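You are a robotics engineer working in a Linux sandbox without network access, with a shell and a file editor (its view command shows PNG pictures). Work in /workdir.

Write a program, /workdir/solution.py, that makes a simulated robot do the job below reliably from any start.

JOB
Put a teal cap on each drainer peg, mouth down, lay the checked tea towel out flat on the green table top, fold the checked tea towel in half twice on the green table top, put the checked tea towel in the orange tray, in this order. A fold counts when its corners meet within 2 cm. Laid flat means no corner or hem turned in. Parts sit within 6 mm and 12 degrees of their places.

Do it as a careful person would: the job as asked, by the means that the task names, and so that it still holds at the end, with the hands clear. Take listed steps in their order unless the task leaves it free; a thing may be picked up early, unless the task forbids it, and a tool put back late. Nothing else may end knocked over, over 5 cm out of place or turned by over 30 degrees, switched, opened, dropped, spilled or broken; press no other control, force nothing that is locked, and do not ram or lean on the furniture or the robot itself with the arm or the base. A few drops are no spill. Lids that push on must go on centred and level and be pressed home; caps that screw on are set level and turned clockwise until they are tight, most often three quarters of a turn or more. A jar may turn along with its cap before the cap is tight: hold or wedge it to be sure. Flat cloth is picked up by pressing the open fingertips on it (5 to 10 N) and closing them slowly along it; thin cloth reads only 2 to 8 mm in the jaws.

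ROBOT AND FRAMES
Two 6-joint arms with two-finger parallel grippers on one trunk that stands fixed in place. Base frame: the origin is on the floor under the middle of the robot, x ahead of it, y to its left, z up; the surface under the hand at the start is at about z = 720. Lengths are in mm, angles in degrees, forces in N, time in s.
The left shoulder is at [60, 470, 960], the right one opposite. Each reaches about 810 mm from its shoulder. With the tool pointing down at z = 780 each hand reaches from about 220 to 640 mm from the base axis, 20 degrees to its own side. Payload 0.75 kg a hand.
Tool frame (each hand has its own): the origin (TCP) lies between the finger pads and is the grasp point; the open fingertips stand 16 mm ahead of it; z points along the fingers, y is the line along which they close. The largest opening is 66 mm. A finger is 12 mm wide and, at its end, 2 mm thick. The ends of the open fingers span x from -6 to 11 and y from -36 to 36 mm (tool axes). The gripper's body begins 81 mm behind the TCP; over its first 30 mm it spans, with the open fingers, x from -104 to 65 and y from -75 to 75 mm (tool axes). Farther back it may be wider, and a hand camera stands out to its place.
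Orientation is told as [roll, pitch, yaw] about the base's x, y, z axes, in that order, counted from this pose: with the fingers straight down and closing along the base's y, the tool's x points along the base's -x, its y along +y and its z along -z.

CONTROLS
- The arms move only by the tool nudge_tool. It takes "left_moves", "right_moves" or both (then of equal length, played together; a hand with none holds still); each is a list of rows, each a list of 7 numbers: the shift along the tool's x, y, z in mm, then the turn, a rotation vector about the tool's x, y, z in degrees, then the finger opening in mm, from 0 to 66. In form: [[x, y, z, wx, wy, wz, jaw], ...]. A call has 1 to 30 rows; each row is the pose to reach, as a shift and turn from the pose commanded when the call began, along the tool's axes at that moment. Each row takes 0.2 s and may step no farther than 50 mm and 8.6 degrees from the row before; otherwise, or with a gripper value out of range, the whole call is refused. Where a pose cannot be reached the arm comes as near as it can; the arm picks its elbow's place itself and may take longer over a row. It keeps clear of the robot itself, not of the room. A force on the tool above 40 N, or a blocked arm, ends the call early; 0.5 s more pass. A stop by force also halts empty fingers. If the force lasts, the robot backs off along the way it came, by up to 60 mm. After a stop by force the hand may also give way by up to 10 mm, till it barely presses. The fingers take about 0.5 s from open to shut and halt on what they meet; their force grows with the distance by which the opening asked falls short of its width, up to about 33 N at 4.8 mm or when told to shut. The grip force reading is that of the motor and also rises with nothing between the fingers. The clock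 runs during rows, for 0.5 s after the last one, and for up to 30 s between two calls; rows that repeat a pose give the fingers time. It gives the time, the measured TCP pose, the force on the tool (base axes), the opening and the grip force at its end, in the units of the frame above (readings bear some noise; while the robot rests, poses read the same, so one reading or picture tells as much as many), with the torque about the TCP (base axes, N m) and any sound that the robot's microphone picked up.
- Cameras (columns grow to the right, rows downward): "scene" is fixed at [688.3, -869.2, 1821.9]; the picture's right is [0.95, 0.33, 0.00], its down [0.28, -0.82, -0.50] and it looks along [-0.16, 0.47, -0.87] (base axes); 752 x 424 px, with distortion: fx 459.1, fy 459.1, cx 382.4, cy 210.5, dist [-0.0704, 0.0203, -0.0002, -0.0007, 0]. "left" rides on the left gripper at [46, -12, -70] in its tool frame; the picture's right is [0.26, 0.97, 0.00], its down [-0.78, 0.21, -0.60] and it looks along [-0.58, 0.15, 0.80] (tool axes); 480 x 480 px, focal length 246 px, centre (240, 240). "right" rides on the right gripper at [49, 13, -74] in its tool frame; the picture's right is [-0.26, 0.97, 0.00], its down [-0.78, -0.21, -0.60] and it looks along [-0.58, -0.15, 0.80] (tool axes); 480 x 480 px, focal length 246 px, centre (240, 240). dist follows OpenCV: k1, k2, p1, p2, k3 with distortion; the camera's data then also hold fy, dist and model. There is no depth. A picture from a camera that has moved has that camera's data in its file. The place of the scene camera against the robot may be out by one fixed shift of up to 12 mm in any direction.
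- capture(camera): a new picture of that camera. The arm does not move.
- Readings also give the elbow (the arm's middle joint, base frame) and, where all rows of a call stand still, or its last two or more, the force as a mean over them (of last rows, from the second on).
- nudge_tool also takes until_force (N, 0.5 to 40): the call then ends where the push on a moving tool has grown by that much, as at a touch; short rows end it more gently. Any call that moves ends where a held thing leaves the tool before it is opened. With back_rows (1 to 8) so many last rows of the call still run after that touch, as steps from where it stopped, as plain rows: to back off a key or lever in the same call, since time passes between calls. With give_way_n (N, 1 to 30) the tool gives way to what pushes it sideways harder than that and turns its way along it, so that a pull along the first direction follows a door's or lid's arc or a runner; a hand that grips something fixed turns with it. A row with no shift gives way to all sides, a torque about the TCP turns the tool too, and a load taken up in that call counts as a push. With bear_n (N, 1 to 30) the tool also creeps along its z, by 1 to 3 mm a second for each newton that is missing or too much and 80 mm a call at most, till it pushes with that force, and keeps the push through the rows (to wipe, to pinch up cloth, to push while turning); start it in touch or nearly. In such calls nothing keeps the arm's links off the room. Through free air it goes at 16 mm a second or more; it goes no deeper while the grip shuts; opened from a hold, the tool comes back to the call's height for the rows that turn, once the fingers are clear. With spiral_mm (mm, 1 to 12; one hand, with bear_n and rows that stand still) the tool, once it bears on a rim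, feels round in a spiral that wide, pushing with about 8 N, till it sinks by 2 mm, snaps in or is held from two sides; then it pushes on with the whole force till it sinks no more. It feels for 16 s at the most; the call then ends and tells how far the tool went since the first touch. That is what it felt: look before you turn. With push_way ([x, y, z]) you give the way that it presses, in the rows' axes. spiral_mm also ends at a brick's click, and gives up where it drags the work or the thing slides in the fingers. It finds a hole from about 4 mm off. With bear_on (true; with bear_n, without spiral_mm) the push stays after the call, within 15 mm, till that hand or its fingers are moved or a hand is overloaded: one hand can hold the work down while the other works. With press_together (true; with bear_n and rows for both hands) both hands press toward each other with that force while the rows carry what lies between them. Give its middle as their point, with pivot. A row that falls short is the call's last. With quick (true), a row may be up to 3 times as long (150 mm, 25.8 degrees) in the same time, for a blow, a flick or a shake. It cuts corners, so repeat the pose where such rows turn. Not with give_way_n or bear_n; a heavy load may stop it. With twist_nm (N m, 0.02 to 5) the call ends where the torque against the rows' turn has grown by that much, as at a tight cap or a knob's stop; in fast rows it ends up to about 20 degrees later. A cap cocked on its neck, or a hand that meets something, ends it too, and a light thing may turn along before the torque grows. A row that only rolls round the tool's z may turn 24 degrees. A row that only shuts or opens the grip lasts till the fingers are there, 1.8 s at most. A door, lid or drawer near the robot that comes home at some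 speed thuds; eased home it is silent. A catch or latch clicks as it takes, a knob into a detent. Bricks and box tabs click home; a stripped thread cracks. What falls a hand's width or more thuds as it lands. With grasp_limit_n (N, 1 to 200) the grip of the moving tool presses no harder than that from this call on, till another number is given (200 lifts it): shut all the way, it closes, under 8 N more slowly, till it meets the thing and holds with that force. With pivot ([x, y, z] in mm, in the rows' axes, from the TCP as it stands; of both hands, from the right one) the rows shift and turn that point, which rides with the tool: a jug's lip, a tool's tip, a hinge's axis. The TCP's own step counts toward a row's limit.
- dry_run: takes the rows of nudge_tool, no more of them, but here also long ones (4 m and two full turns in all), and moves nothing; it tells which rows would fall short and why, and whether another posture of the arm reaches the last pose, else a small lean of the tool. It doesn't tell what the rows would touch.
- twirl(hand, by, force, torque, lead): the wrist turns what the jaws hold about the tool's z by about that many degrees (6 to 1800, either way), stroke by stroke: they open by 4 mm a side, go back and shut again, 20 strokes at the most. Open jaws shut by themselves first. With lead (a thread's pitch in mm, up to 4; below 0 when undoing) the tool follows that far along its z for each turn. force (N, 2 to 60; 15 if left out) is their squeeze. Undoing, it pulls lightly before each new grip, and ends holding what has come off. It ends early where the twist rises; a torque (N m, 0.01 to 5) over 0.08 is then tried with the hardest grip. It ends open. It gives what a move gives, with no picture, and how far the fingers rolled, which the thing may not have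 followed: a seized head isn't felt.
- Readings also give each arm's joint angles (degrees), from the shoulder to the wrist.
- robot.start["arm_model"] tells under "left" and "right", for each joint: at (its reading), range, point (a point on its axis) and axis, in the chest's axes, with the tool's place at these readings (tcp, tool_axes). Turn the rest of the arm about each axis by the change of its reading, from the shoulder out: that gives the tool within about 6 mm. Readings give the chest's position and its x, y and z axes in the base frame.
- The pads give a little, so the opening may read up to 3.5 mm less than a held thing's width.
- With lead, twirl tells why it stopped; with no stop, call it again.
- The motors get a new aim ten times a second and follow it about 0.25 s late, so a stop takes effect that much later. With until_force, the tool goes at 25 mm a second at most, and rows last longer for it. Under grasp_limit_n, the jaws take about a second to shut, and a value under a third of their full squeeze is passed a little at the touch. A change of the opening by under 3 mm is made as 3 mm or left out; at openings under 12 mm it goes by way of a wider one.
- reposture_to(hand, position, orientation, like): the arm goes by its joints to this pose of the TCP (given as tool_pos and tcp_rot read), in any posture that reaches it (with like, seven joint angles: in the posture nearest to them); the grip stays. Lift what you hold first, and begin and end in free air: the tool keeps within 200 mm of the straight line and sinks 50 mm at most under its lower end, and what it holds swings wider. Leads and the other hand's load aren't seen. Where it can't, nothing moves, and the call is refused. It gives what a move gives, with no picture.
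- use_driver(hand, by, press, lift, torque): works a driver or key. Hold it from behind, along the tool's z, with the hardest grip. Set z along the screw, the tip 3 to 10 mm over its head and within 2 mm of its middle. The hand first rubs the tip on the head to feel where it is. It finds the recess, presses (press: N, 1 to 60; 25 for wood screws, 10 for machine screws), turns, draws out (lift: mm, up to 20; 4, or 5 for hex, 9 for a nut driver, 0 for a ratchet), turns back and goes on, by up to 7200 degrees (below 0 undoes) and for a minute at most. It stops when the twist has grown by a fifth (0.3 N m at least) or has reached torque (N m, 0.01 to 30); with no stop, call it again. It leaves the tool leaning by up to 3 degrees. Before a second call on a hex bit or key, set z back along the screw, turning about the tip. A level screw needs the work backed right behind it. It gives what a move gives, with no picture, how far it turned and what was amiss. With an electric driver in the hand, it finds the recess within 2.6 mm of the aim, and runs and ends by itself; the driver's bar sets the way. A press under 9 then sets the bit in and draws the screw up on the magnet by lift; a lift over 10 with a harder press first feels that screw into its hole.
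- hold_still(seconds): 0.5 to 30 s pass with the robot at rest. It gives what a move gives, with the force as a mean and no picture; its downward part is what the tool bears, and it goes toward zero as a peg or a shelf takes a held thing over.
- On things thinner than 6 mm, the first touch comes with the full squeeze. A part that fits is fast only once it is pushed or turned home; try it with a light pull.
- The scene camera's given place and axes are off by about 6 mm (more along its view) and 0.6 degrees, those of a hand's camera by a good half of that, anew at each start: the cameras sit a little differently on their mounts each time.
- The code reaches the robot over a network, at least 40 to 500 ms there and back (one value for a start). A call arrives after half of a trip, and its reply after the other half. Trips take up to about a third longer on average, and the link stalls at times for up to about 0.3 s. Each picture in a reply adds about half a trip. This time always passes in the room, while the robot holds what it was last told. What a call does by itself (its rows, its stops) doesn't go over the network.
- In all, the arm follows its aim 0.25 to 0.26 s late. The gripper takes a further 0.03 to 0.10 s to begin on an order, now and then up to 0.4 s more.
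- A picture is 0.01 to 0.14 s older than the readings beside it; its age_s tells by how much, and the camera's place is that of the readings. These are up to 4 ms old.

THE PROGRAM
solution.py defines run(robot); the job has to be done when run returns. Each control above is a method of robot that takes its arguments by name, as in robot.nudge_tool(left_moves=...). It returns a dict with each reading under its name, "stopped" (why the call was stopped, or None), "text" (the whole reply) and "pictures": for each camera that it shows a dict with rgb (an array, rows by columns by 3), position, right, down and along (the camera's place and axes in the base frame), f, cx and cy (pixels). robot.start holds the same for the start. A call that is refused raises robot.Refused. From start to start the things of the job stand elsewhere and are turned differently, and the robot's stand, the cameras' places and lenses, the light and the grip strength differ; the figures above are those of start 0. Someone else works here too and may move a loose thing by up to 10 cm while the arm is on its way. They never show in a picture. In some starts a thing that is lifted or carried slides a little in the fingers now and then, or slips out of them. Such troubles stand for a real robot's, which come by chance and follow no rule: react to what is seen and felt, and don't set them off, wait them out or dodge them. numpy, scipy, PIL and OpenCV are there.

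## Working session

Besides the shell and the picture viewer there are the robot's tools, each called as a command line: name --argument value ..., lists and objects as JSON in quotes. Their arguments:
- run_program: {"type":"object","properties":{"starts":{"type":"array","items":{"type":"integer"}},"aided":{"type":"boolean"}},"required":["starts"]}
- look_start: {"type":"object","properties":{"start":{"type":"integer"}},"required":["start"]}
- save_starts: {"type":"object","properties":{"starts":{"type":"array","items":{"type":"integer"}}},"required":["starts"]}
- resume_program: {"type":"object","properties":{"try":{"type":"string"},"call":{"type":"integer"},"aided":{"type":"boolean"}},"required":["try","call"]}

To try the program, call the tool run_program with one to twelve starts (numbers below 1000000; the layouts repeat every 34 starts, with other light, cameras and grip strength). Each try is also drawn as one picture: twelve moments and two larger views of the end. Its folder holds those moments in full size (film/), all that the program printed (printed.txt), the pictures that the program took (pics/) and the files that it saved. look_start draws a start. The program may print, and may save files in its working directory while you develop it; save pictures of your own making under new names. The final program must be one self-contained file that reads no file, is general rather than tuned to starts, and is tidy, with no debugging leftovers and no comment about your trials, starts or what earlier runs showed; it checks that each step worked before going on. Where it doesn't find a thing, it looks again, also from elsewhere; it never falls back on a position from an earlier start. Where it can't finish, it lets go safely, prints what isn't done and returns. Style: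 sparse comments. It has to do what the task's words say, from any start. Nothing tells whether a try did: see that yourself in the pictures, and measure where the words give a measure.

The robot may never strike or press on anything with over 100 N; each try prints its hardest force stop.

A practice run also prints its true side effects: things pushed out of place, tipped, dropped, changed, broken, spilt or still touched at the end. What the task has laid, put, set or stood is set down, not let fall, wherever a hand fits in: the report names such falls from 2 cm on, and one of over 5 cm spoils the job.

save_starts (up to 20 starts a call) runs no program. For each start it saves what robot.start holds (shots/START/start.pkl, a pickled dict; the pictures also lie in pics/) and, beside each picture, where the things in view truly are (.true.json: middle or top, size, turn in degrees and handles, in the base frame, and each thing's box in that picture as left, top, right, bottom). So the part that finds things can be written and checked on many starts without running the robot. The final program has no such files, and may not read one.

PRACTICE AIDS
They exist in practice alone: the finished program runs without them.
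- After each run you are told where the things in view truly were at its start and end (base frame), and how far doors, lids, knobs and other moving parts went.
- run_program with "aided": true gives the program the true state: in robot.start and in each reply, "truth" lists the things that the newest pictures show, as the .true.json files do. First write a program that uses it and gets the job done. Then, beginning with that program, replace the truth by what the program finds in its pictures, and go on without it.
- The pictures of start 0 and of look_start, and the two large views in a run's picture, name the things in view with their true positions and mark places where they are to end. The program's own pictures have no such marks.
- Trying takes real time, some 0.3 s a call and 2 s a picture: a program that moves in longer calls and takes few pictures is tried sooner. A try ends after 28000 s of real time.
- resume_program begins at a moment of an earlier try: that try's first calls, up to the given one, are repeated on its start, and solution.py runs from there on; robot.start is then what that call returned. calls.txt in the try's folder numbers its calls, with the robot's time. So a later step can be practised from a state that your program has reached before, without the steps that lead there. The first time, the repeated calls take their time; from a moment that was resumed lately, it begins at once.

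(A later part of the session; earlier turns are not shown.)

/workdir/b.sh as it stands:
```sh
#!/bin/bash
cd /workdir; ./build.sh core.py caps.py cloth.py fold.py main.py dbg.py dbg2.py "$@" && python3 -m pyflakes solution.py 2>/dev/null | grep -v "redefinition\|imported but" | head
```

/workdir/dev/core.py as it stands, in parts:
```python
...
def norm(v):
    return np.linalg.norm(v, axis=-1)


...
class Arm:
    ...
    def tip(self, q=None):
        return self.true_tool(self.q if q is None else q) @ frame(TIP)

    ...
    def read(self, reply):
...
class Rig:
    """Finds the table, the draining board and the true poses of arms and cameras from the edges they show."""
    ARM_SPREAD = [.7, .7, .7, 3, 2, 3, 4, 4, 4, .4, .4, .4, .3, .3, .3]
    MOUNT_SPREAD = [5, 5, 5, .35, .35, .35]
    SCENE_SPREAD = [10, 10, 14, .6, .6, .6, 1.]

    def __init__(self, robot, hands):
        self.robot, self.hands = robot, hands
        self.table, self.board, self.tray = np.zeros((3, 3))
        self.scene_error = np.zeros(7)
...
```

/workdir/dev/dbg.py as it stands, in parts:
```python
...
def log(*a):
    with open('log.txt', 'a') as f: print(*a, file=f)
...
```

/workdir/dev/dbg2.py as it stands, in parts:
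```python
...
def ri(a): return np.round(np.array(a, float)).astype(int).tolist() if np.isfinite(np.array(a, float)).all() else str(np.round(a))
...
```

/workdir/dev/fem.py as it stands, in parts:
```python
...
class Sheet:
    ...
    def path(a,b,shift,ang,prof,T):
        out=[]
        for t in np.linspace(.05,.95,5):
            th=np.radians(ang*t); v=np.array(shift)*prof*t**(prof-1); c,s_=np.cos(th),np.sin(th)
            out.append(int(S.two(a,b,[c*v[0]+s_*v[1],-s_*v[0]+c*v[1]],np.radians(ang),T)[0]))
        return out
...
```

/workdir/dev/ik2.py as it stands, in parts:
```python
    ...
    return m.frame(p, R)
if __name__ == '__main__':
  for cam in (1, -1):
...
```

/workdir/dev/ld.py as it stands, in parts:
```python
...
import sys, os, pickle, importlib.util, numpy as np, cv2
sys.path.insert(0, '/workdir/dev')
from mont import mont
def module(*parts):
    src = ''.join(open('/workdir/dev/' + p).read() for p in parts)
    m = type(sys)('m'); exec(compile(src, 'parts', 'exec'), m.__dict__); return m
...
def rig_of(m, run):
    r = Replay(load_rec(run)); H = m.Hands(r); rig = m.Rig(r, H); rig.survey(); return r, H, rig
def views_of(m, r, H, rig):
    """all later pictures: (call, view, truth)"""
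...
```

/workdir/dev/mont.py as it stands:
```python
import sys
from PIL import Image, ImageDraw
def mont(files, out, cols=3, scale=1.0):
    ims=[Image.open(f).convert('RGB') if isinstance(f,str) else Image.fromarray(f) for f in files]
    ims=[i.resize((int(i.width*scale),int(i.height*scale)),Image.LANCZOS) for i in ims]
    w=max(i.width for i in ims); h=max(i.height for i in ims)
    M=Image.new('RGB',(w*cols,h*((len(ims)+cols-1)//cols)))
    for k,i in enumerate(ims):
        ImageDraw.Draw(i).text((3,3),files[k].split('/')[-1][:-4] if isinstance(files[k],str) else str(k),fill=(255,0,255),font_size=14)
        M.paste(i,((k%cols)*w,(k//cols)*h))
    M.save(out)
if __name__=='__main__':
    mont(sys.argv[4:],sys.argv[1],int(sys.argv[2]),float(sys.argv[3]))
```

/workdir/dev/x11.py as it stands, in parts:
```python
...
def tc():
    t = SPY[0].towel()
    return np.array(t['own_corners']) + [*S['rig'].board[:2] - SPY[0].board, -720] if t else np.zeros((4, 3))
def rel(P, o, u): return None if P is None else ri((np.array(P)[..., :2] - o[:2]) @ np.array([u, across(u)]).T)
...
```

View /workdir/v/m.png

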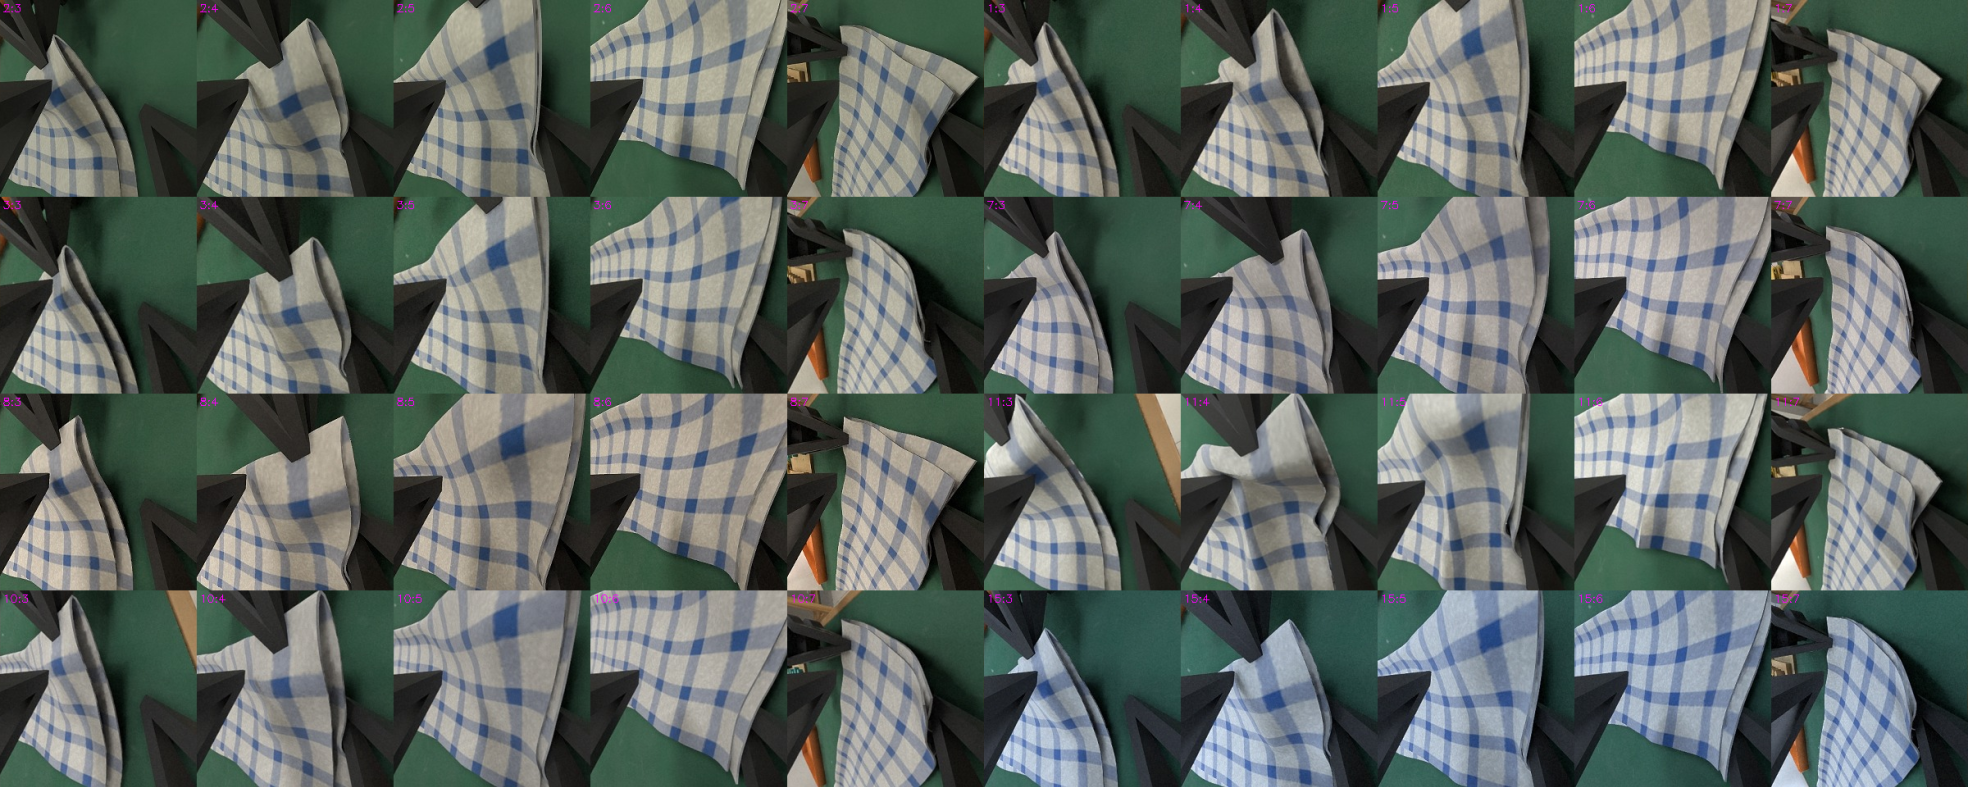

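```bash
cd /workdir; cat > dev/flap.py <<'EOF'
import sys, re; sys.path.insert(0,'/workdir/dev')
from ld import *
from multiprocessing import Pool
m=module('core.py','cloth.py')
def one(run):
    r,H,rig=rig_of(m,run); L=open('/workdir/runs/%s/log.txt'%run).read()
    board=next(np.array(t['centre'][:2]) for t in r.start['truth'] if t['name']=='draining board'); off=np.r_[rig.board[:2]-board,0]
    n0=int(re.findall(r'lifted .* (\d+)',L)[-1]); out=[]
    V=[(n,v,t) for n,v,t in views_of(m,r,H,rig) if n>=n0-6 and v.name=='left']
    k=[n for n,v,t in V].index(n0)
    for n,v,t in V[k:k+5]:
        C=np.array(next(x for x in t if 'towel' in x['name'])['own_corners'])+off
        T=H['left'].tip(v.q); out.append((n,C,T,v.T,v.rgb,v.pale,v.hidden,v.f,v.centre))
    return out
if __name__=='__main__':
    runs=['%s_start%s'%(sys.argv[1],s) for s in sys.argv[2:]]
    R=dict(zip(runs,Pool(6).map(one,runs))); pickle.dump(R,open('/tmp/flap.pkl','wb'))
EOF
python3 dev/flap.py 041 1 2 3 4 5 6 7 8 9 10 11 15; cat > dev/flap2.py <<'EOF'
import pickle, numpy as np
R=pickle.load(open('/tmp/flap.pkl','rb')); ri=lambda a: np.round(a).astype(int).tolist()
for run,o in R.items():
    C,T=o[0][1:3]; d=np.linalg.norm(C-T[:3,3],axis=1); i=np.argsort(d)[:2]; i=i[np.argsort(C[i,0])]; j=[k for k in range(4) if k not in i]; j=sorted(j,key=lambda k:C[k,0])
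    loc=lambda k:(o[k][1][i]-o[k][2][:3,3])@o[k][2][:3,:3]
    Cd,Td=o[3][1:3]; Cl=o[4][1]; u=Cd[j[1]]-Cd[j[0]]; u=np.array([np.cos(np.radians(-23)),np.sin(np.radians(-23))]); M=np.array([u,[-u[1],u[0]]])
    print(run[9:],'lifted',ri(loc(0)),'down',ri(loc(3)),'tip',ri(M@(Td[:2,3]-Cd[j[1],:2])),'yaw',ri(np.degrees(np.arctan2(Td[1,2],Td[0,2]))),'laid-tip',ri((Cl[i,:2]-Td[:2,3])@M.T),'laid',ri((Cl[i,:2]-Cl[j[1],:2])@M.T))
EOF
python3 dev/flap2.py
```

```text
Still running in the background as job /tmp/bash_jobs.1000/7c244f2527e3 (pid 14068).
```

```bash
kill -- -$(cat /tmp/bash_jobs.1000/7c244f2527e3/pid) 2>/dev/null; cd /workdir; ls; ls dev; wc -l dev/*.py; nproc
```

```text
__pycache__
b.sh
build.sh
dev
last.sh
pics
runs
shots
show.sh
show2.sh
solution.py
start0
v
base0.py
br.py
calib.pkl
calib2.py
calib_study.py
capdbg.py
caps.py
chg.py
cloth.py
cloth_v1.py
clothdbg.py
col.py
core.py
counter.txt
creep.py
crop.py
dbg.py
dbg2.py
e1.py
e10.py
e11.py
e12.py
e13.py
e14.py
e15.py
e2.py
e3.py
e4.py
e5.py
e6.py
e7.py
e8.py
e9.py
fake.py
fake2.py
fem.py
fing.py
fing2.py
flap.py
fold.py
fric.py
fric2.py
hems.py
hunt.py
hunt2.py
ik.py
ik2.py
lab2.py
layouts.py
ld.py
lookouts.py
main.py
mont.py
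nearc.py
pics.py
prev.py
prof.py
rel.py
resume.txt
snap1.py
strip.py
sw.py
sw2.py
tr.py
traces.py
variants.txt
x10.py
x11.py
x2.py
x3.py
x4.py
x5.py
x6.py
x7.py
x8.py
x9.py
    33 dev/base0.py
    15 dev/br.py
    49 dev/calib2.py
    63 dev/calib_study.py
    23 dev/capdbg.py
   235 dev/caps.py
    14 dev/chg.py
   291 dev/cloth.py
   270 dev/cloth_v1.py
    17 dev/clothdbg.py
    27 dev/col.py
   720 dev/core.py
    12 dev/creep.py
     5 dev/crop.py
    82 dev/dbg.py
    49 dev/dbg2.py
    33 dev/e1.py
    38 dev/e10.py
    38 dev/e11.py
    47 dev/e12.py
    46 dev/e13.py
    25 dev/e14.py
    25 dev/e15.py
    16 dev/e2.py
    29 dev/e3.py
    26 dev/e4.py
    52 dev/e5.py
    58 dev/e6.py
    59 dev/e7.py
    35 dev/e8.py
    83 dev/e9.py
    30 dev/fake.py
    61 dev/fake2.py
    51 dev/fem.py
    17 dev/fing.py
    55 dev/fing2.py
    17 dev/flap.py
   180 dev/fold.py
    30 dev/fric.py
    17 dev/fric2.py
    12 dev/hems.py
    15 dev/hunt.py
    30 dev/hunt2.py
    15 dev/ik.py
    21 dev/ik2.py
   155 dev/lab2.py
    13 dev/layouts.py
    31 dev/ld.py
    17 dev/lookouts.py
    20 dev/main.py
    13 dev/mont.py
    16 dev/nearc.py
    19 dev/pics.py
    22 dev/prev.py
    13 dev/prof.py
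     9 dev/rel.py
    27 dev/snap1.py
     9 dev/strip.py
    19 dev/sw.py
    18 dev/sw2.py
    11 dev/tr.py
    29 dev/traces.py
   214 dev/x10.py
    41 dev/x11.py
    71 dev/x2.py
   108 dev/x3.py
   119 dev/x4.py
   137 dev/x5.py
   176 dev/x6.py
   188 dev/x7.py
   206 dev/x8.py
   208 dev/x9.py
  4975 total
2
```

```bash
cd /workdir; cat dev/core.py
```

```text
"""Caps onto the drainer pegs, then the tea towel: laid flat, folded twice, put in the tray."""
import itertools

import cv2
import numpy as np
from scipy.ndimage import binary_fill_holes, distance_transform_edt, map_coordinates
from scipy.optimize import least_squares, minimize
from scipy.spatial.transform import Rotation

SIDES = ('left', 'right')
UP = np.array([0., 0., 1.])
TABLE_Z = 720.
TABLE_SIZE = (580., 1180.)
BOARD_Z = 728.
BOARD_SIZE = (170., 300.)
TRAY_Z, TRAY_RIM = 724., 750.
TRAY_SIZE = (300., 230.)
TIP = np.array([3.7, 0., 16.])
DEADBAND = np.array([.27, .35, .42, .15, .1, .25])
STIFFNESS = np.array([60., 265., 227., 15., 37., 15.])


class Trouble(Exception):
    pass


# ---------------------------------------------------------------- geometry

def norm(v):
    return np.linalg.norm(v, axis=-1)


def unit(v):
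    v = np.asarray(v, float)
    return v / np.maximum(norm(v), 1e-9)[..., None]


def heading(deg):
    return np.array([np.cos(np.radians(deg)), np.sin(np.radians(deg))])


def bearing(v):
    return np.degrees(np.arctan2(v[1], v[0]))


def wrap(deg, period=360):
    return (deg + period / 2) % period - period / 2


def across(v):
    return np.stack([-v[..., 1], v[..., 0]], -1)


def at_height(xy, z):
    xy = np.asarray(xy, float)[..., :2]
    return np.concatenate([xy, np.broadcast_to(z, xy.shape[:-1])[..., None]], -1)


def turn(rotvec):
    return cv2.Rodrigues(np.radians(np.asarray(rotvec, float)))[0]


def rotvec(R):
    return Rotation.from_matrix(R).as_rotvec(degrees=True)


def frame(p=(0, 0, 0), R=np.eye(3)):
    T = np.eye(4)
    T[:3, :3], T[:3, 3] = R, p
    return T


def nudged(x):
    return frame(x[:3], turn(x[3:6]))


def apply(T, points):
    return np.asarray(points, float) @ T[:3, :3].T + T[:3, 3]


def shifted(T, by):
    return frame(T[:3, 3] + by, T[:3, :3])


def pose(p, yaw=0., lean=0., roll=0.):
    """Fingertip pose: the camera faces along yaw, and the fingers lean that way from the vertical."""
    return frame(p, turn([0, 0, yaw]) @ turn([0, -lean, 0]) @ turn([roll, 0, 0]) @ np.diag([-1., 1., -1.]))


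def blend(A, B, t):
    R = turn(t * rotvec(B[:3, :3] @ A[:3, :3].T)) @ A[:3, :3]
    return frame(A[:3, 3] + t * (B[:3, 3] - A[:3, 3]), R)


def rectangle(place, size):
    u = heading(place[2])
    signs = np.array([[-1, -1], [1, -1], [1, 1], [-1, 1]])
    return np.array(place[:2]) + (signs * size / 2) @ np.array([u, across(u)])


def depth_inside(points, corners):
    """How far points lie within a convex, counter-clockwise polygon (below 0: outside)."""
    inward = across(unit(np.roll(corners, -1, 0) - corners))
    return ((np.asarray(points)[..., None, :2] - corners) * inward).sum(-1).min(-1)


def sample(image, uv, outside=0.):
    return map_coordinates(image, [uv[..., 1], uv[..., 0]], order=1, cval=outside)


def disc(radius):
    return cv2.getStructuringElement(cv2.MORPH_ELLIPSE, (2 * radius + 1,) * 2)


def morph(mask, op, radius):
    return cv2.morphologyEx(mask.astype(np.uint8), op, disc(radius)) > 0


def blobs(mask, least):
    count, labels, stats, _ = cv2.connectedComponentsWithStats(mask.astype(np.uint8), connectivity=4)
    order = sorted(range(1, count), key=lambda i: -stats[i, 4])
    return [labels == i for i in order if stats[i, 4] >= least]


def pixels(mask):
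    return np.argwhere(mask)[:, ::-1].astype(float)


# ---------------------------------------------------------------- arms

class Arm:
    """Joint model of one arm, with the offsets that lie between its readings and the truth."""
    JOINTS = [0, 1, 3, 4, 5, 6]

    def __init__(self, side, start):
        model = start['arm_model'][side]
        chest = np.array(start['chest position'])
        self.side = side
        self.rest = np.array(model['at'])[self.JOINTS]
        self.limits = np.array(model['range'])[self.JOINTS]
        self.axes = unit(np.array(model['axis'])[self.JOINTS])
        self.points = np.array(model['point'])[self.JOINTS] + chest
        self.tool = frame(model['tcp'] + chest, Rotation.from_matrix(np.array(model['tool_axes']).T).as_matrix())
        self.shoulder = self.points[1]
        self.error = np.zeros(15)
        self.mount_error = np.zeros(6)
        self.mount = None
        self.jaw = 66.
        self.q = self.rest
        self.read(start)
        self.aim = self.q.copy()
        self.goal = self.tip()

    def chain(self, q):
        T, axes, points = np.eye(4), [], []
        for axis, point, angle in zip(self.axes, self.points, q - self.rest):
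            axes.append(T[:3, :3] @ axis)
            points.append(apply(T, point))
            R = turn(axis * angle)
            T = T @ frame(point - R @ point, R)
        return T @ self.tool, np.array(axes), np.array(points)

    def true_tool(self, q, error=None):
        error = self.error if error is None else error
        offsets = error[:6].copy()
        if error[12:].any():
            T, _, points = self.chain(q)
            outward = unit((points[4] - self.shoulder)[:2])
            offsets[[1, 2, 4]] += error[12:] * ((T[:2, 3] - points[[1, 2, 4], :2]) @ outward) / 300
        R = turn(error[9:12])
        return frame(self.shoulder - R @ self.shoulder + error[6:9], R) @ self.chain(q + offsets)[0]

    def tip(self, q=None):
        return self.true_tool(self.q if q is None else q) @ frame(TIP)

    def bulk(self):
        """Convex lumps that together cover the arm."""
        tool, points = self.true_tool(self.q), self.chain(self.q)[2]
        spine = np.r_[points[[1, 2, 4]], [apply(tool, [0, 0, -130])]]
        cube = np.array(list(itertools.product((-1, 1), repeat=3)))
        lumps = [bead + 42 * cube for a, b in zip(spine, spine[1:]) for bead in np.linspace(a, b, 5)]
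        lumps.append(apply(tool, cube * [90, 78, 45] + [-20, 0, -120]))
        return lumps + [apply(tool, finger_points(FINGER_HULL, sign, self.width)) for sign in (-1, 1)]

    def solve(self, goal, q, as_read=False):
        """Joint readings, found from q on, that bring the fingertips to the goal; None if there are none."""
        for _ in range(40):
            tool, axes, points = self.chain(q if as_read else q + self.error[:6])
            T = tool if as_read else self.tip(q)
            miss = np.r_[goal[:3, 3] - T[:3, 3], 200 * np.radians(rotvec(goal[:3, :3] @ T[:3, :3].T))]
            if norm(miss) < .05:
                inside = (q > self.limits[:, 0] + 2) & (q < self.limits[:, 1] - 2)
                return q if as_read or (inside.all() and q[2] > 10) else None
            J = np.r_[np.cross(axes, T[:3, 3] - points).T, 200 * axes.T]
            step = np.degrees(np.linalg.solve(J.T @ J + 4 * np.eye(6), J.T @ miss))
            q = q + step * min(1, 20 / np.abs(step).max())
        return None

    def overreach(self, T):
        """By how much the wrist lies too far out for the arm's length or the shoulder's stop."""
        wrist = T[:3, 3] - 216 * T[:3, 2] - self.shoulder
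        return max(norm(wrist) - 572, np.hypot(max(norm(wrist[:2]) - 300, 0), min(wrist[2] - 57, 0)) - 288)

    def eased(self, T, axis=None):
        """Swings the hand about its fingertips, about the axis if one is given, as far as the reach asks."""
        if axis is None:
            axis = np.cross(unit(at_height(T[:3, 3] - self.shoulder, 0)), UP)
        for angle, sign in itertools.product(range(42), (1, -1)):
            swung = frame(T[:3, 3], turn(axis * sign * angle) @ T[:3, :3])
            if self.overreach(swung) < 0:
                return swung
        raise Trouble('the %s hand cannot reach %s' % (self.side, T[:3, 3].round()))

    def read(self, reply):
        name = self.side + '_'
        angles = np.array(reply[name + 'joint angles'])[self.JOINTS]
        T = self.chain(angles)[0]
        T[:3, 3] = reply[name + 'tool_pos']
        fine = self.solve(T, angles, as_read=True)
        self.q = angles if fine is None or np.abs(fine - angles).max() > .3 else fine
        self.width = reply[name + 'width']
        self.force = np.array(reply.get(name + 'mean force', reply[name + 'ft_force']))

    def joint_path(self, poses):
        q, path = self.q, []
        for T in poses:
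            q = self.solve(T, q)
            if q is None:
                raise Trouble('the %s hand cannot reach %s' % (self.side, T[:3, 3].round()))
            path.append(q)

    def aims(self, path):
        """Commands that lead each joint by what its friction holds it back."""
        lead, last, aims = np.clip(self.aim - self.q, -DEADBAND, DEADBAND), self.q, []
        for q in path:
            moving = np.abs(q - last) > DEADBAND / 3
            lead = np.where(moving, np.sign(q - last) * DEADBAND, lead)
            last = np.where(moving, q, last)
            aims.append(q + lead)
        return aims

    def strain(self, q, force):
        """By how much the commands must lead the joints for the fingertips to push with that force."""
        tool, axes, points = self.chain(q)
        return np.degrees(np.cross(axes, apply(tool, TIP) - points) @ force / 1000 / STIFFNESS)

    def rows(self, aims, jaws):
        back = np.linalg.inv(self.chain(self.aim)[0])
        steps = [back @ self.chain(q)[0] for q in aims]
        return [[*map(float, T[:3, 3]), *map(float, rotvec(T[:3, :3])), float(jaw)] for T, jaw in zip(steps, jaws)]


class Hands:
    """Moves one or both hands; poses are those of the point between the fingertips."""

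    def __init__(self, robot):
        self.robot = robot
        self.arms = {side: Arm(side, robot.start) for side in SIDES}

    def __getitem__(self, side):
        return self.arms[side]

    def send(self, aims, jaws=None, free=True, **options):
        jaws = {s: (jaws or {}).get(s, [self[s].jaw] * len(aims[s])) for s in aims}
        reply = self.robot.nudge_tool(**{s + '_moves': self[s].rows(aims[s], jaws[s]) for s in aims}, **options)
        for side, arm in self.arms.items():
            before = arm.q
            arm.read(reply)
            if side in aims:
                arm.jaw = jaws[side][-1]
                arm.aim = arm.q.copy() if reply['stopped'] else aims[side][-1]
                if free:
                    lead = np.clip(arm.aim - arm.q, -2 * DEADBAND, 2 * DEADBAND)
                    arm.aim = arm.q + np.where(np.abs(arm.q - before) > .2, (lead + np.sign(lead) * DEADBAND) / 2, lead)
        return reply

    def follow(self, paths, step=30., jaws=None, settle=0.):
        """Runs the hands together through their lists of poses, easing in and out."""
        keys = {s: [self[s].tip()] + list(path) for s, path in paths.items()}
        legs = [max(max(norm(k[i + 1][:3, 3] - k[i][:3, 3]) / step,
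                        norm(rotvec(k[i + 1][:3, :3] @ k[i][:3, :3].T)) / 6, 1e-3) for k in keys.values())
                for i in range(len(next(iter(keys.values()))) - 1)]
        marks = np.r_[0, np.cumsum(legs)]
        speeds = np.ones(int(np.ceil(marks[-1])) + 1)
        speeds[[0, -1]] = .5
        places = np.interp(np.cumsum(speeds) / speeds.sum() * marks[-1], marks, np.arange(len(marks)))
        aims = {}
        for side, k in keys.items():
            poses = [blend(k[min(int(t), len(legs) - 1)], k[min(int(t) + 1, len(legs))], t - min(int(t), len(legs) - 1))
                     for t in places]
            aims[side] = self[side].aims(self[side].joint_path(poses))
        ease = int(max(norm(self[s].tip(a[0])[:3, 3] - self[s].tip(self[s].aim)[:3, 3]) for s, a in aims.items()) / 36)
        aims = {s: [*np.linspace(self[s].aim, a[0], ease + 2)[1:-1], *a] for s, a in aims.items()}
        for i in range(0, len(places) + ease, 30):
            part = {s: a[i:i + 30] for s, a in aims.items()}
            reply = self.send(part, {s: [w] * len(part[s]) for s, w in (jaws or {}).items()})
            astray = max(norm(self[s].tip()[:3, 3] - self[s].tip(part[s][-1])[:3, 3]) for s in part)
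            if reply['stopped'] or astray > 45:
                raise Trouble('a move was cut short: %s' % reply['stopped'])
        for side in keys:
            self[side].goal = keys[side][-1]
        if settle:
            self.settle(list(keys), settle)

    def move(self, side, goal, step=30., jaw=None, settle=0.):
        self.follow({side: [goal]}, step, None if jaw is None else {side: jaw}, settle)

    def settle(self, sides, within):
        for _ in range(5):
            aims = {}
            for arm in map(self.arms.get, sides):
                off = (arm.goal[:3, 3] - arm.tip()[:3, 3]) * [1, 1, .5]
                if norm(off) > within:
                    miss = arm.joint_path([shifted(arm.tip(), off)])[0] - arm.q
                    lead = np.sign(miss) * np.maximum(np.sign(miss) * (arm.aim - arm.q), .6 * DEADBAND)
                    aims[arm.side] = [np.where(np.abs(miss) > .07, arm.q + miss + lead, arm.aim)] * 2
            if not aims:
                return
            self.send(aims)

    def press(self, goals, force):
        """Lowers the fingertips onto the goals and leaves them pressing down there."""
        aims = {}
        for side, goal in goals.items():
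            arm = self[side]
            way = [blend(arm.tip(), goal, t) for t in (.3, .6, .85, 1)]
            aims[side] = arm.aims(arm.joint_path(way))
            aims[side] += [aims[side][-1] + t * arm.strain(aims[side][-1], -force * UP) for t in (.4, .8, 1, 1)]
            arm.goal = goal
        return self.send(aims, free=False)

    def drag(self, paths, forces, jaws=None):
        """Runs the hands through one pose a row, each pressing down with its force."""
        aims = {s: [q + self[s].strain(q, -forces[s] * UP) for q in self[s].aims(self[s].joint_path(path + path[-1:]))]
                for s, path in paths.items()}
        for i in range(0, len(next(iter(aims.values()))), 30):
            widths = {s: [*w, w[-1]][i:i + 30] for s, w in (jaws or {}).items()}
            if self.send({s: a[i:i + 30] for s, a in aims.items()}, widths, free=False)['stopped']:
                break

    def rise(self, sides, by):
        self.follow({s: [shifted(self[s].tip(), by * UP)] for s in sides}, 15)

    def park(self, *sides):
        self.follow({s: [pose([330, 420 if s == 'left' else -420, 900])] for s in sides}, 40, {s: 66 for s in sides})

    def set_jaws(self, widths, rows=1, free=True, **options):
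        aims = {s: [self[s].aim] * (rows + 1) for s in widths}
        jaws = {s: [*np.linspace(self[s].jaw, w, rows + 1)[1:], w] for s, w in widths.items()}
        return self.send(aims, jaws, free, **options)


# ---------------------------------------------------------------- pictures

def finger_points(local, sign, width):
    return (np.array(local, float) + [0, width / 2, 0]) * [1, sign, 1]


def finger_outline(width):
    """Points on the edges of the fingers that the hand's camera sees against the room, and their directions."""
    edges = [([8.3, 3, 16], [17.1, 19, -25], np.linspace(.08, .6, 12)),
             ([-1, 0, 16], [8.3, 0, 16], np.linspace(.2, .8, 6)),
             ([-20.5, 5, -40], [-1, 0, 16], np.linspace(.1, .95, 16))]
< truncated lines 365-426 >
        return at_height(flat, 1.) @ self.T[:3, :3].T

    def ground(self, uv, z=TABLE_Z):
        rays = self.rays(uv)
        return (self.T[:3, 3] + rays * ((z - self.T[2, 3]) / np.minimum(rays[..., 2:], -1e-3)))[..., :2]

    def sees(self, points):
        ahead = (np.asarray(points) - self.T[:3, 3]) @ self.T[:3, 2] > 10
        return ahead & (sample(self.hidden.astype(np.float32), self.project(points), 1.) < .01)

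    def normals(self, points, ways, T=None):
        uv = self.project(points, T)
        return uv, across(unit(self.project(points + ways, T) - uv))

    def mask_fingers(self):
        T = self.arm.mount @ nudged(self.arm.mount_error)
        mask = np.zeros(self.hidden.shape, np.uint8)
        for sign in (-1, 1):
            uv = self.project(finger_points(FINGER_HULL, sign, self.width), T)
            cv2.fillConvexPoly(mask, cv2.convexHull(np.clip(uv, -9000, 9000).astype(np.int32)), 1)
        mask[int(.86 * len(mask)):] = 1
        self.hidden = morph(mask, cv2.MORPH_DILATE, 2)

    def mask_arm(self, arm):
        mask = np.zeros(self.hidden.shape, np.uint8)
        for lump in arm.bulk():
            ahead = (lump - self.T[:3, 3]) @ self.T[:3, 2] > 15
            if ahead.sum() > 2:
                uv = np.clip(self.project(lump[ahead]), -9000, 9000)
                cv2.fillConvexPoly(mask, cv2.convexHull(uv.astype(np.int32)), 1)
        self.hidden = self.hidden | morph(mask, cv2.MORPH_DILATE, 2)


class Plan:
    """A level grid onto which pictures are projected."""

    def __init__(self, corners, margin, step):
        self.low, self.step = np.min(corners, 0)[:2] - margin, step
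        axes = map(np.arange, self.low, np.max(corners, 0)[:2] + margin, (step, step))
        self.points = np.stack(np.meshgrid(*axes), -1)

    def of(self, view, image, z):
        points = at_height(self.points, z)
        uv = view.project(points).astype(np.float32)
        return cv2.remap(image.astype(np.float32), uv, None, cv2.INTER_LINEAR), view.sees(points)

    def at(self, image, xy):
        return sample(image, (xy - self.low) / self.step)

    def vote(self, views, verdict, z):
        """The verdict (1, -1, or 0 for none) on each point, led by the view that shows it sharpest."""
        votes = 0.
        for view in views:
            value, seen = self.of(view, verdict(view), z)
            rays = at_height(self.points, z) - view.T[:3, 3]
            votes = votes + seen * value * (view.f[0] * rays[..., 2] / norm(rays) ** 2) ** 6
        return np.sign(votes) * (np.abs(votes) > 1e-6)

    def fit(self, verdicts, size):
        """Centre and angle of the rectangle of that size whose verdicts add up to most."""
        verdicts = verdicts.astype(np.float32)
        middle, steps = np.median(self.points[verdicts > 0], 0), np.arange(-420, 420, 3.)

        def best_at(angle):
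            u = heading(angle)
            grid = middle + steps[None, :, None] * u + steps[:, None, None] * across(u)
            sums = cv2.boxFilter(self.at(verdicts, grid), -1, tuple(int(s / 6) * 2 + 1 for s in size), normalize=False)
            return sums.max(), *grid.reshape(-1, 2)[sums.argmax()], angle

        rough = max(map(best_at, range(-90, 90, 4)))[3]
        return np.array(max(map(best_at, rough + np.arange(-3, 3.1, .5)))[1:])


def steepest(image, uv, normals, reach):
    """Where the image rises most along each normal, and by how much."""
    steps = np.arange(-reach - .75, reach + .76, .25)
    values = sample(image, uv[:, None] + steps[:, None] * normals[:, None], np.nan)
    rise = np.nan_to_num(values[:, 6:] - values[:, :-6], nan=-1e3)
    best = rise.argmax(1)
    inner = (best > 0) & (best < rise.shape[1] - 1) & np.isfinite(values).all(1)
    return uv + steps[best + 3][:, None] * normals, np.where(inner, rise.max(1), 0.)


# ---------------------------------------------------------------- calibration

class Rig:
    """Finds the table, the draining board and the true poses of arms and cameras from the edges they show."""
    ARM_SPREAD = [.7, .7, .7, 3, 2, 3, 4, 4, 4, .4, .4, .4, .3, .3, .3]
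    MOUNT_SPREAD = [5, 5, 5, .35, .35, .35]
    SCENE_SPREAD = [10, 10, 14, .6, .6, .6, 1.]

    def __init__(self, robot, hands):
        self.robot, self.hands = robot, hands
        self.table, self.board, self.tray = np.zeros((3, 3))
        self.scene_error = np.zeros(7)
        self.views, self.finger_edges = [], {}

    def look(self, name):
        picture = self.robot.capture(camera=name)['pictures'][name]
        arm = self.hands.arms.get(name)
        view = View(name, picture, arm)
        if arm:
            view.mount = np.linalg.inv(arm.chain(view.q)[0]) @ view.given
            if arm.mount is None:
                arm.mount = view.mount
        self.place(view)
        for other in self.hands.arms.values():
            if other is not arm and self.finger_edges:
                view.mask_arm(other)
        return view

    def place(self, view):
        view.T, view.f = self.camera(view, self.packed())
        if view.arm:
            view.mask_fingers()

    def packed(self):
        arms = [np.r_[self.hands[s].error, self.hands[s].mount_error] for s in SIDES]
        return np.r_[arms[0], arms[1], self.scene_error, self.table, self.board]

    def unpack(self, x):
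        for side, part in zip(SIDES, (x[:21], x[21:42])):
            self.hands[side].error, self.hands[side].mount_error = part[:15], part[15:]
        self.scene_error, self.table, self.board = x[42:49], x[49:52], x[52:55]

    def camera(self, view, x):
        if not view.arm:
            return view.given @ nudged(x[42:48]), view.given_f * (1 + x[48] / 100)
        part = x[21 * SIDES.index(view.name):]
        return view.arm.true_tool(view.q, part[:15]) @ view.mount @ nudged(part[15:21]), view.given_f

    @staticmethod
    def lines(x):
        """Ends of the table's and the board's edges; seen from above, the green lies on their left."""
        table = at_height(rectangle(x[49:52], TABLE_SIZE), TABLE_Z)
        board = at_height(rectangle(x[52:55], BOARD_SIZE)[::-1], BOARD_Z)
        return np.r_[table, board], np.r_[np.roll(table, -1, 0), np.roll(board, -1, 0)]

    def outline(self):
        return rectangle(self.table, TABLE_SIZE)

    def guess_table(self, view):
        felt = blobs(morph(view.green, cv2.MORPH_OPEN, 2), 400)
        if not felt:
            return False
        low, high = np.percentile(view.ground(pixels(np.any(felt, 0))), [.1, 99.9], axis=0)
        self.table = np.array([high[0] - TABLE_SIZE[0] / 2, (low[1] + high[1]) / 2, 0.])
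        return abs(high[1] - low[1] - TABLE_SIZE[1]) < 90

    def guess_board(self, view):
        wood = pixels((view.wood | view.teal) & ~view.hidden)
        wood = wood[depth_inside(view.ground(wood), self.outline()) > 20].astype(int)
        mask = np.zeros(view.wood.shape, bool)
        mask[wood[:, 1], wood[:, 0]] = True
        for blob in blobs(morph(mask, cv2.MORPH_OPEN, 3), 800):
            centre, size, angle = cv2.minAreaRect(view.ground(pixels(blob), BOARD_Z).astype(np.float32))
            if np.abs(np.sort(size) - BOARD_SIZE).max() < 45:
                self.board = np.r_[centre, wrap(angle + (0 if size[0] < size[1] else 90), 180)]
                return True
        return False

    def survey(self):
        hands = self.hands
        table = board = False
        for right in ([330, -400, 1020], [300, -560, 1000], [420, -250, 1020], [230, -330, 1050]):
            hands.follow({'left': [pose([330, 260, 980], 0, -15)], 'right': [pose(right, 0, -20)]}, 40)
            scene, above = self.look('scene'), self.look('right')
            table = table or self.guess_table(scene)
            board = table and (self.guess_board(scene) or self.guess_board(above))
            if board:
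                break
        else:
            raise Trouble('the table and the draining board are not in sight')
        self.views = [scene, above, self.look('left')]
        t, b = at_height(self.table, TABLE_Z), at_height(self.board, TABLE_Z)
        for left, right in ((pose(t + [-150, 400, 150], 50), pose(b + [20, -20, 150], 60)),
                            (pose(t + [-20, 300, 120], -35, 25), pose(b + [-30, 0, 90], 0)),
                            (pose(t + [-160, 220, 140], -75, 5), pose(b + [30, 0, 150], -60)),
                            (pose(t + [-110, 400, 170], -150, -10), pose(b + [50, 230, 130], 55, 25)),
                            (pose(t + [-140, 440, 110], -20, 0), pose(b + [130, 120, 180], 150, -10))):
            hands.follow({'left': [left], 'right': [right]}, 40)
            self.views += [self.look(side) for side in SIDES]
        self.calibrate()
        self.locate_tray(self.views)

    def locate_tray(self, views):
        plan = Plan(self.outline(), 0, 2.)
        orange = plan.vote(views, lambda view: view.orange * 1. - view.green, TRAY_RIM)
        orange[depth_inside(plan.points, self.outline()) < 20] = 0
        if (orange > 0).sum() * plan.step ** 2 < .3 * np.prod(TRAY_SIZE):
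            raise Trouble('the tray is not in sight')
        self.tray = plan.fit(orange, TRAY_SIZE)

    def fit_fingers(self, side):
        views = [v for v in self.views if v.name == side]
        arm, view = self.hands[side], views[0]
        light = np.sqrt(np.mean([np.minimum(v.bright, 140) for v in views], 0))
        points, ways = finger_outline(view.width)
        _, normals = view.normals(points, ways, arm.mount)
        shifts = np.array(list(itertools.product(np.arange(-15, 15.1, 1.5), repeat=3)))
        uv = view.project(points - (shifts @ arm.mount[:3, :3].T)[:, None], arm.mount)
        score = np.clip(sample(light, uv + 2.5 * normals) - sample(light, uv - 2.5 * normals), -2, 2).mean(1)
        arm.mount_error = np.r_[shifts[score.argmax()], 0, 0, 0]
        uv, normals = view.normals(points, ways, arm.mount @ nudged(arm.mount_error))
        self.finger_edges[side] = view, points, steepest(light ** 2, uv, normals, 4)[0], normals

    def match_roughly(self, view, gate):
        """Pairs the wooden rims of the green with the nearest edge of the model that faces the same way."""
        soft = cv2.GaussianBlur(view.green.astype(np.float32), (0, 0), 2)
        uv = pixels(view.green & ~morph(view.green, cv2.MORPH_ERODE, 1) & ~view.hidden)[::3]
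        outward = -unit(np.stack([sample(cv2.Sobel(soft, -1, *d), uv) for d in ((1, 0), (0, 1))], -1))
        wood, green = view.wood.astype(np.float32), view.green.astype(np.float32)
        keep = np.max([sample(wood, uv + d * outward) for d in (2, 3, 5)], 0) > .5
        keep &= sample(green, uv - 5 * outward) > .5
        uv, outward = uv[keep], outward[keep]
        line, share, points, ways = self.edge_samples(view, 4)
        if not len(uv) or not len(line):
            return line[:0], share[:0], uv[:0], uv[:0]
        model, normals = view.normals(points, ways)
        gaps = norm(uv[:, None] - model) + 1e4 * (outward @ normals.T < .9)
        nearest, keep = gaps.argmin(1), gaps.min(1) < gate
        nearest = nearest[keep]
        return line[nearest], share[nearest], uv[keep], normals[nearest]

    def edge_samples(self, view, spacing):
        starts, ends = self.lines(self.packed())
        counts = (norm(ends - starts) / spacing).astype(int)
        line = np.repeat(np.arange(8), counts)
        share = np.concatenate([np.linspace(.01, .99, n) for n in counts])
        points = starts[line] + share[:, None] * (ends - starts)[line]
        keep = (points - view.T[:3, 3]) @ view.T[:3, 2] > 30
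        keep &= np.abs(view.project(points) - view.centre).max(1) < 1.3 * view.centre.max()
        return line[keep], share[keep], points[keep], unit(ends - starts)[line[keep]]

    def match_finely(self, view, reach):
        line, share, points, ways = self.edge_samples(view, 3)
        uv, normals = view.normals(points, ways)
        apart = np.diff(np.floor(np.cumsum(np.r_[0, norm(np.diff(uv, axis=0))]) / 6), prepend=-1) > 0
        found, rise = steepest(view.smooth[..., 0], uv, normals, reach)
        wood, green = view.wood.astype(np.float32), view.green.astype(np.float32)
        keep = apart & (rise > 4) & view.sees(points)
        keep &= np.max([sample(wood, found + d * normals) for d in (1.5, 2.5)], 0) > .5
        keep &= np.max([sample(green, found - d * normals) for d in (4, 8, 12)], 0) > .5
        return line[keep], share[keep], found[keep], normals[keep]

    def edge_misses(self, view, match, x):
        line, share, uv, normals = match
        starts, ends = self.lines(x)
        points = starts[line] + share[:, None] * (ends - starts)[line]
        return ((view.project(points, *self.camera(view, x)) - uv) * normals).sum(1)

    def adjust(self, matches, tolerance, rounds=2):
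        spread = np.r_[(self.ARM_SPREAD + self.MOUNT_SPREAD) * 2, self.SCENE_SPREAD, 1e4, 1e4, 1., 1e4, 1e4, 1e3]
        x = self.packed()

        def finger_misses(side, x):
            view, points, uv, normals = self.finger_edges[side]
            T = view.arm.mount @ nudged(x[21 * SIDES.index(side) + 15:])
            return 2 * ((view.project(points, T) - uv) * normals).sum(1)

        terms = [(lambda x, v=v, m=m: self.edge_misses(v, m, x), v.name, tolerance, .4 / max(tolerance, 1))
                 for v, m in zip(self.views, matches) if len(m[0])]
        terms += [(lambda x, s=s: finger_misses(s, x), s, 2., 1.) for s in self.finger_edges]
        columns = {'left': range(21), 'right': range(21, 42), 'scene': range(42, 49)}
        for _ in range(rounds):
            H, g = np.diag(spread ** -2.), x / spread ** 2
            for misses, name, scale, weight in terms:
                r = misses(x)
                J = np.zeros((len(r), len(x)))
                for i in [*columns[name], *range(49, 55)]:
                    J[:, i] = (misses(x + .01 * np.eye(len(x))[i]) - r) / .01
                w = weight ** 2 / (1 + (r / scale) ** 2)
                H, g = H + J.T @ (w[:, None] * J), g + J.T @ (w * r)
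            x = x - np.linalg.solve(H, g)
        self.unpack(x)
        for view in self.views:
            self.place(view)

    def calibrate(self):
        """Fits everything to the views gathered so far; gives the usual miss of their edges in pixels."""
        for side in SIDES:
            if side not in self.finger_edges and any(v.name == side for v in self.views):
                self.fit_fingers(side)
        for view in self.views:
            self.place(view)
        for gate in (55, 40, 25, 12):
            self.adjust([self.match_roughly(v, gate) for v in self.views], gate / 4)
        for reach in (5, 3):
            matches = [self.match_finely(v, reach) for v in self.views]
            self.adjust(matches, 1.)
        for arm in self.hands.arms.values():
            arm.goal = arm.tip()
        return [np.median(np.abs(self.edge_misses(v, m, self.packed()))) if len(m[0]) > 10 else np.inf
                for v, m in zip(self.views, matches)]
```

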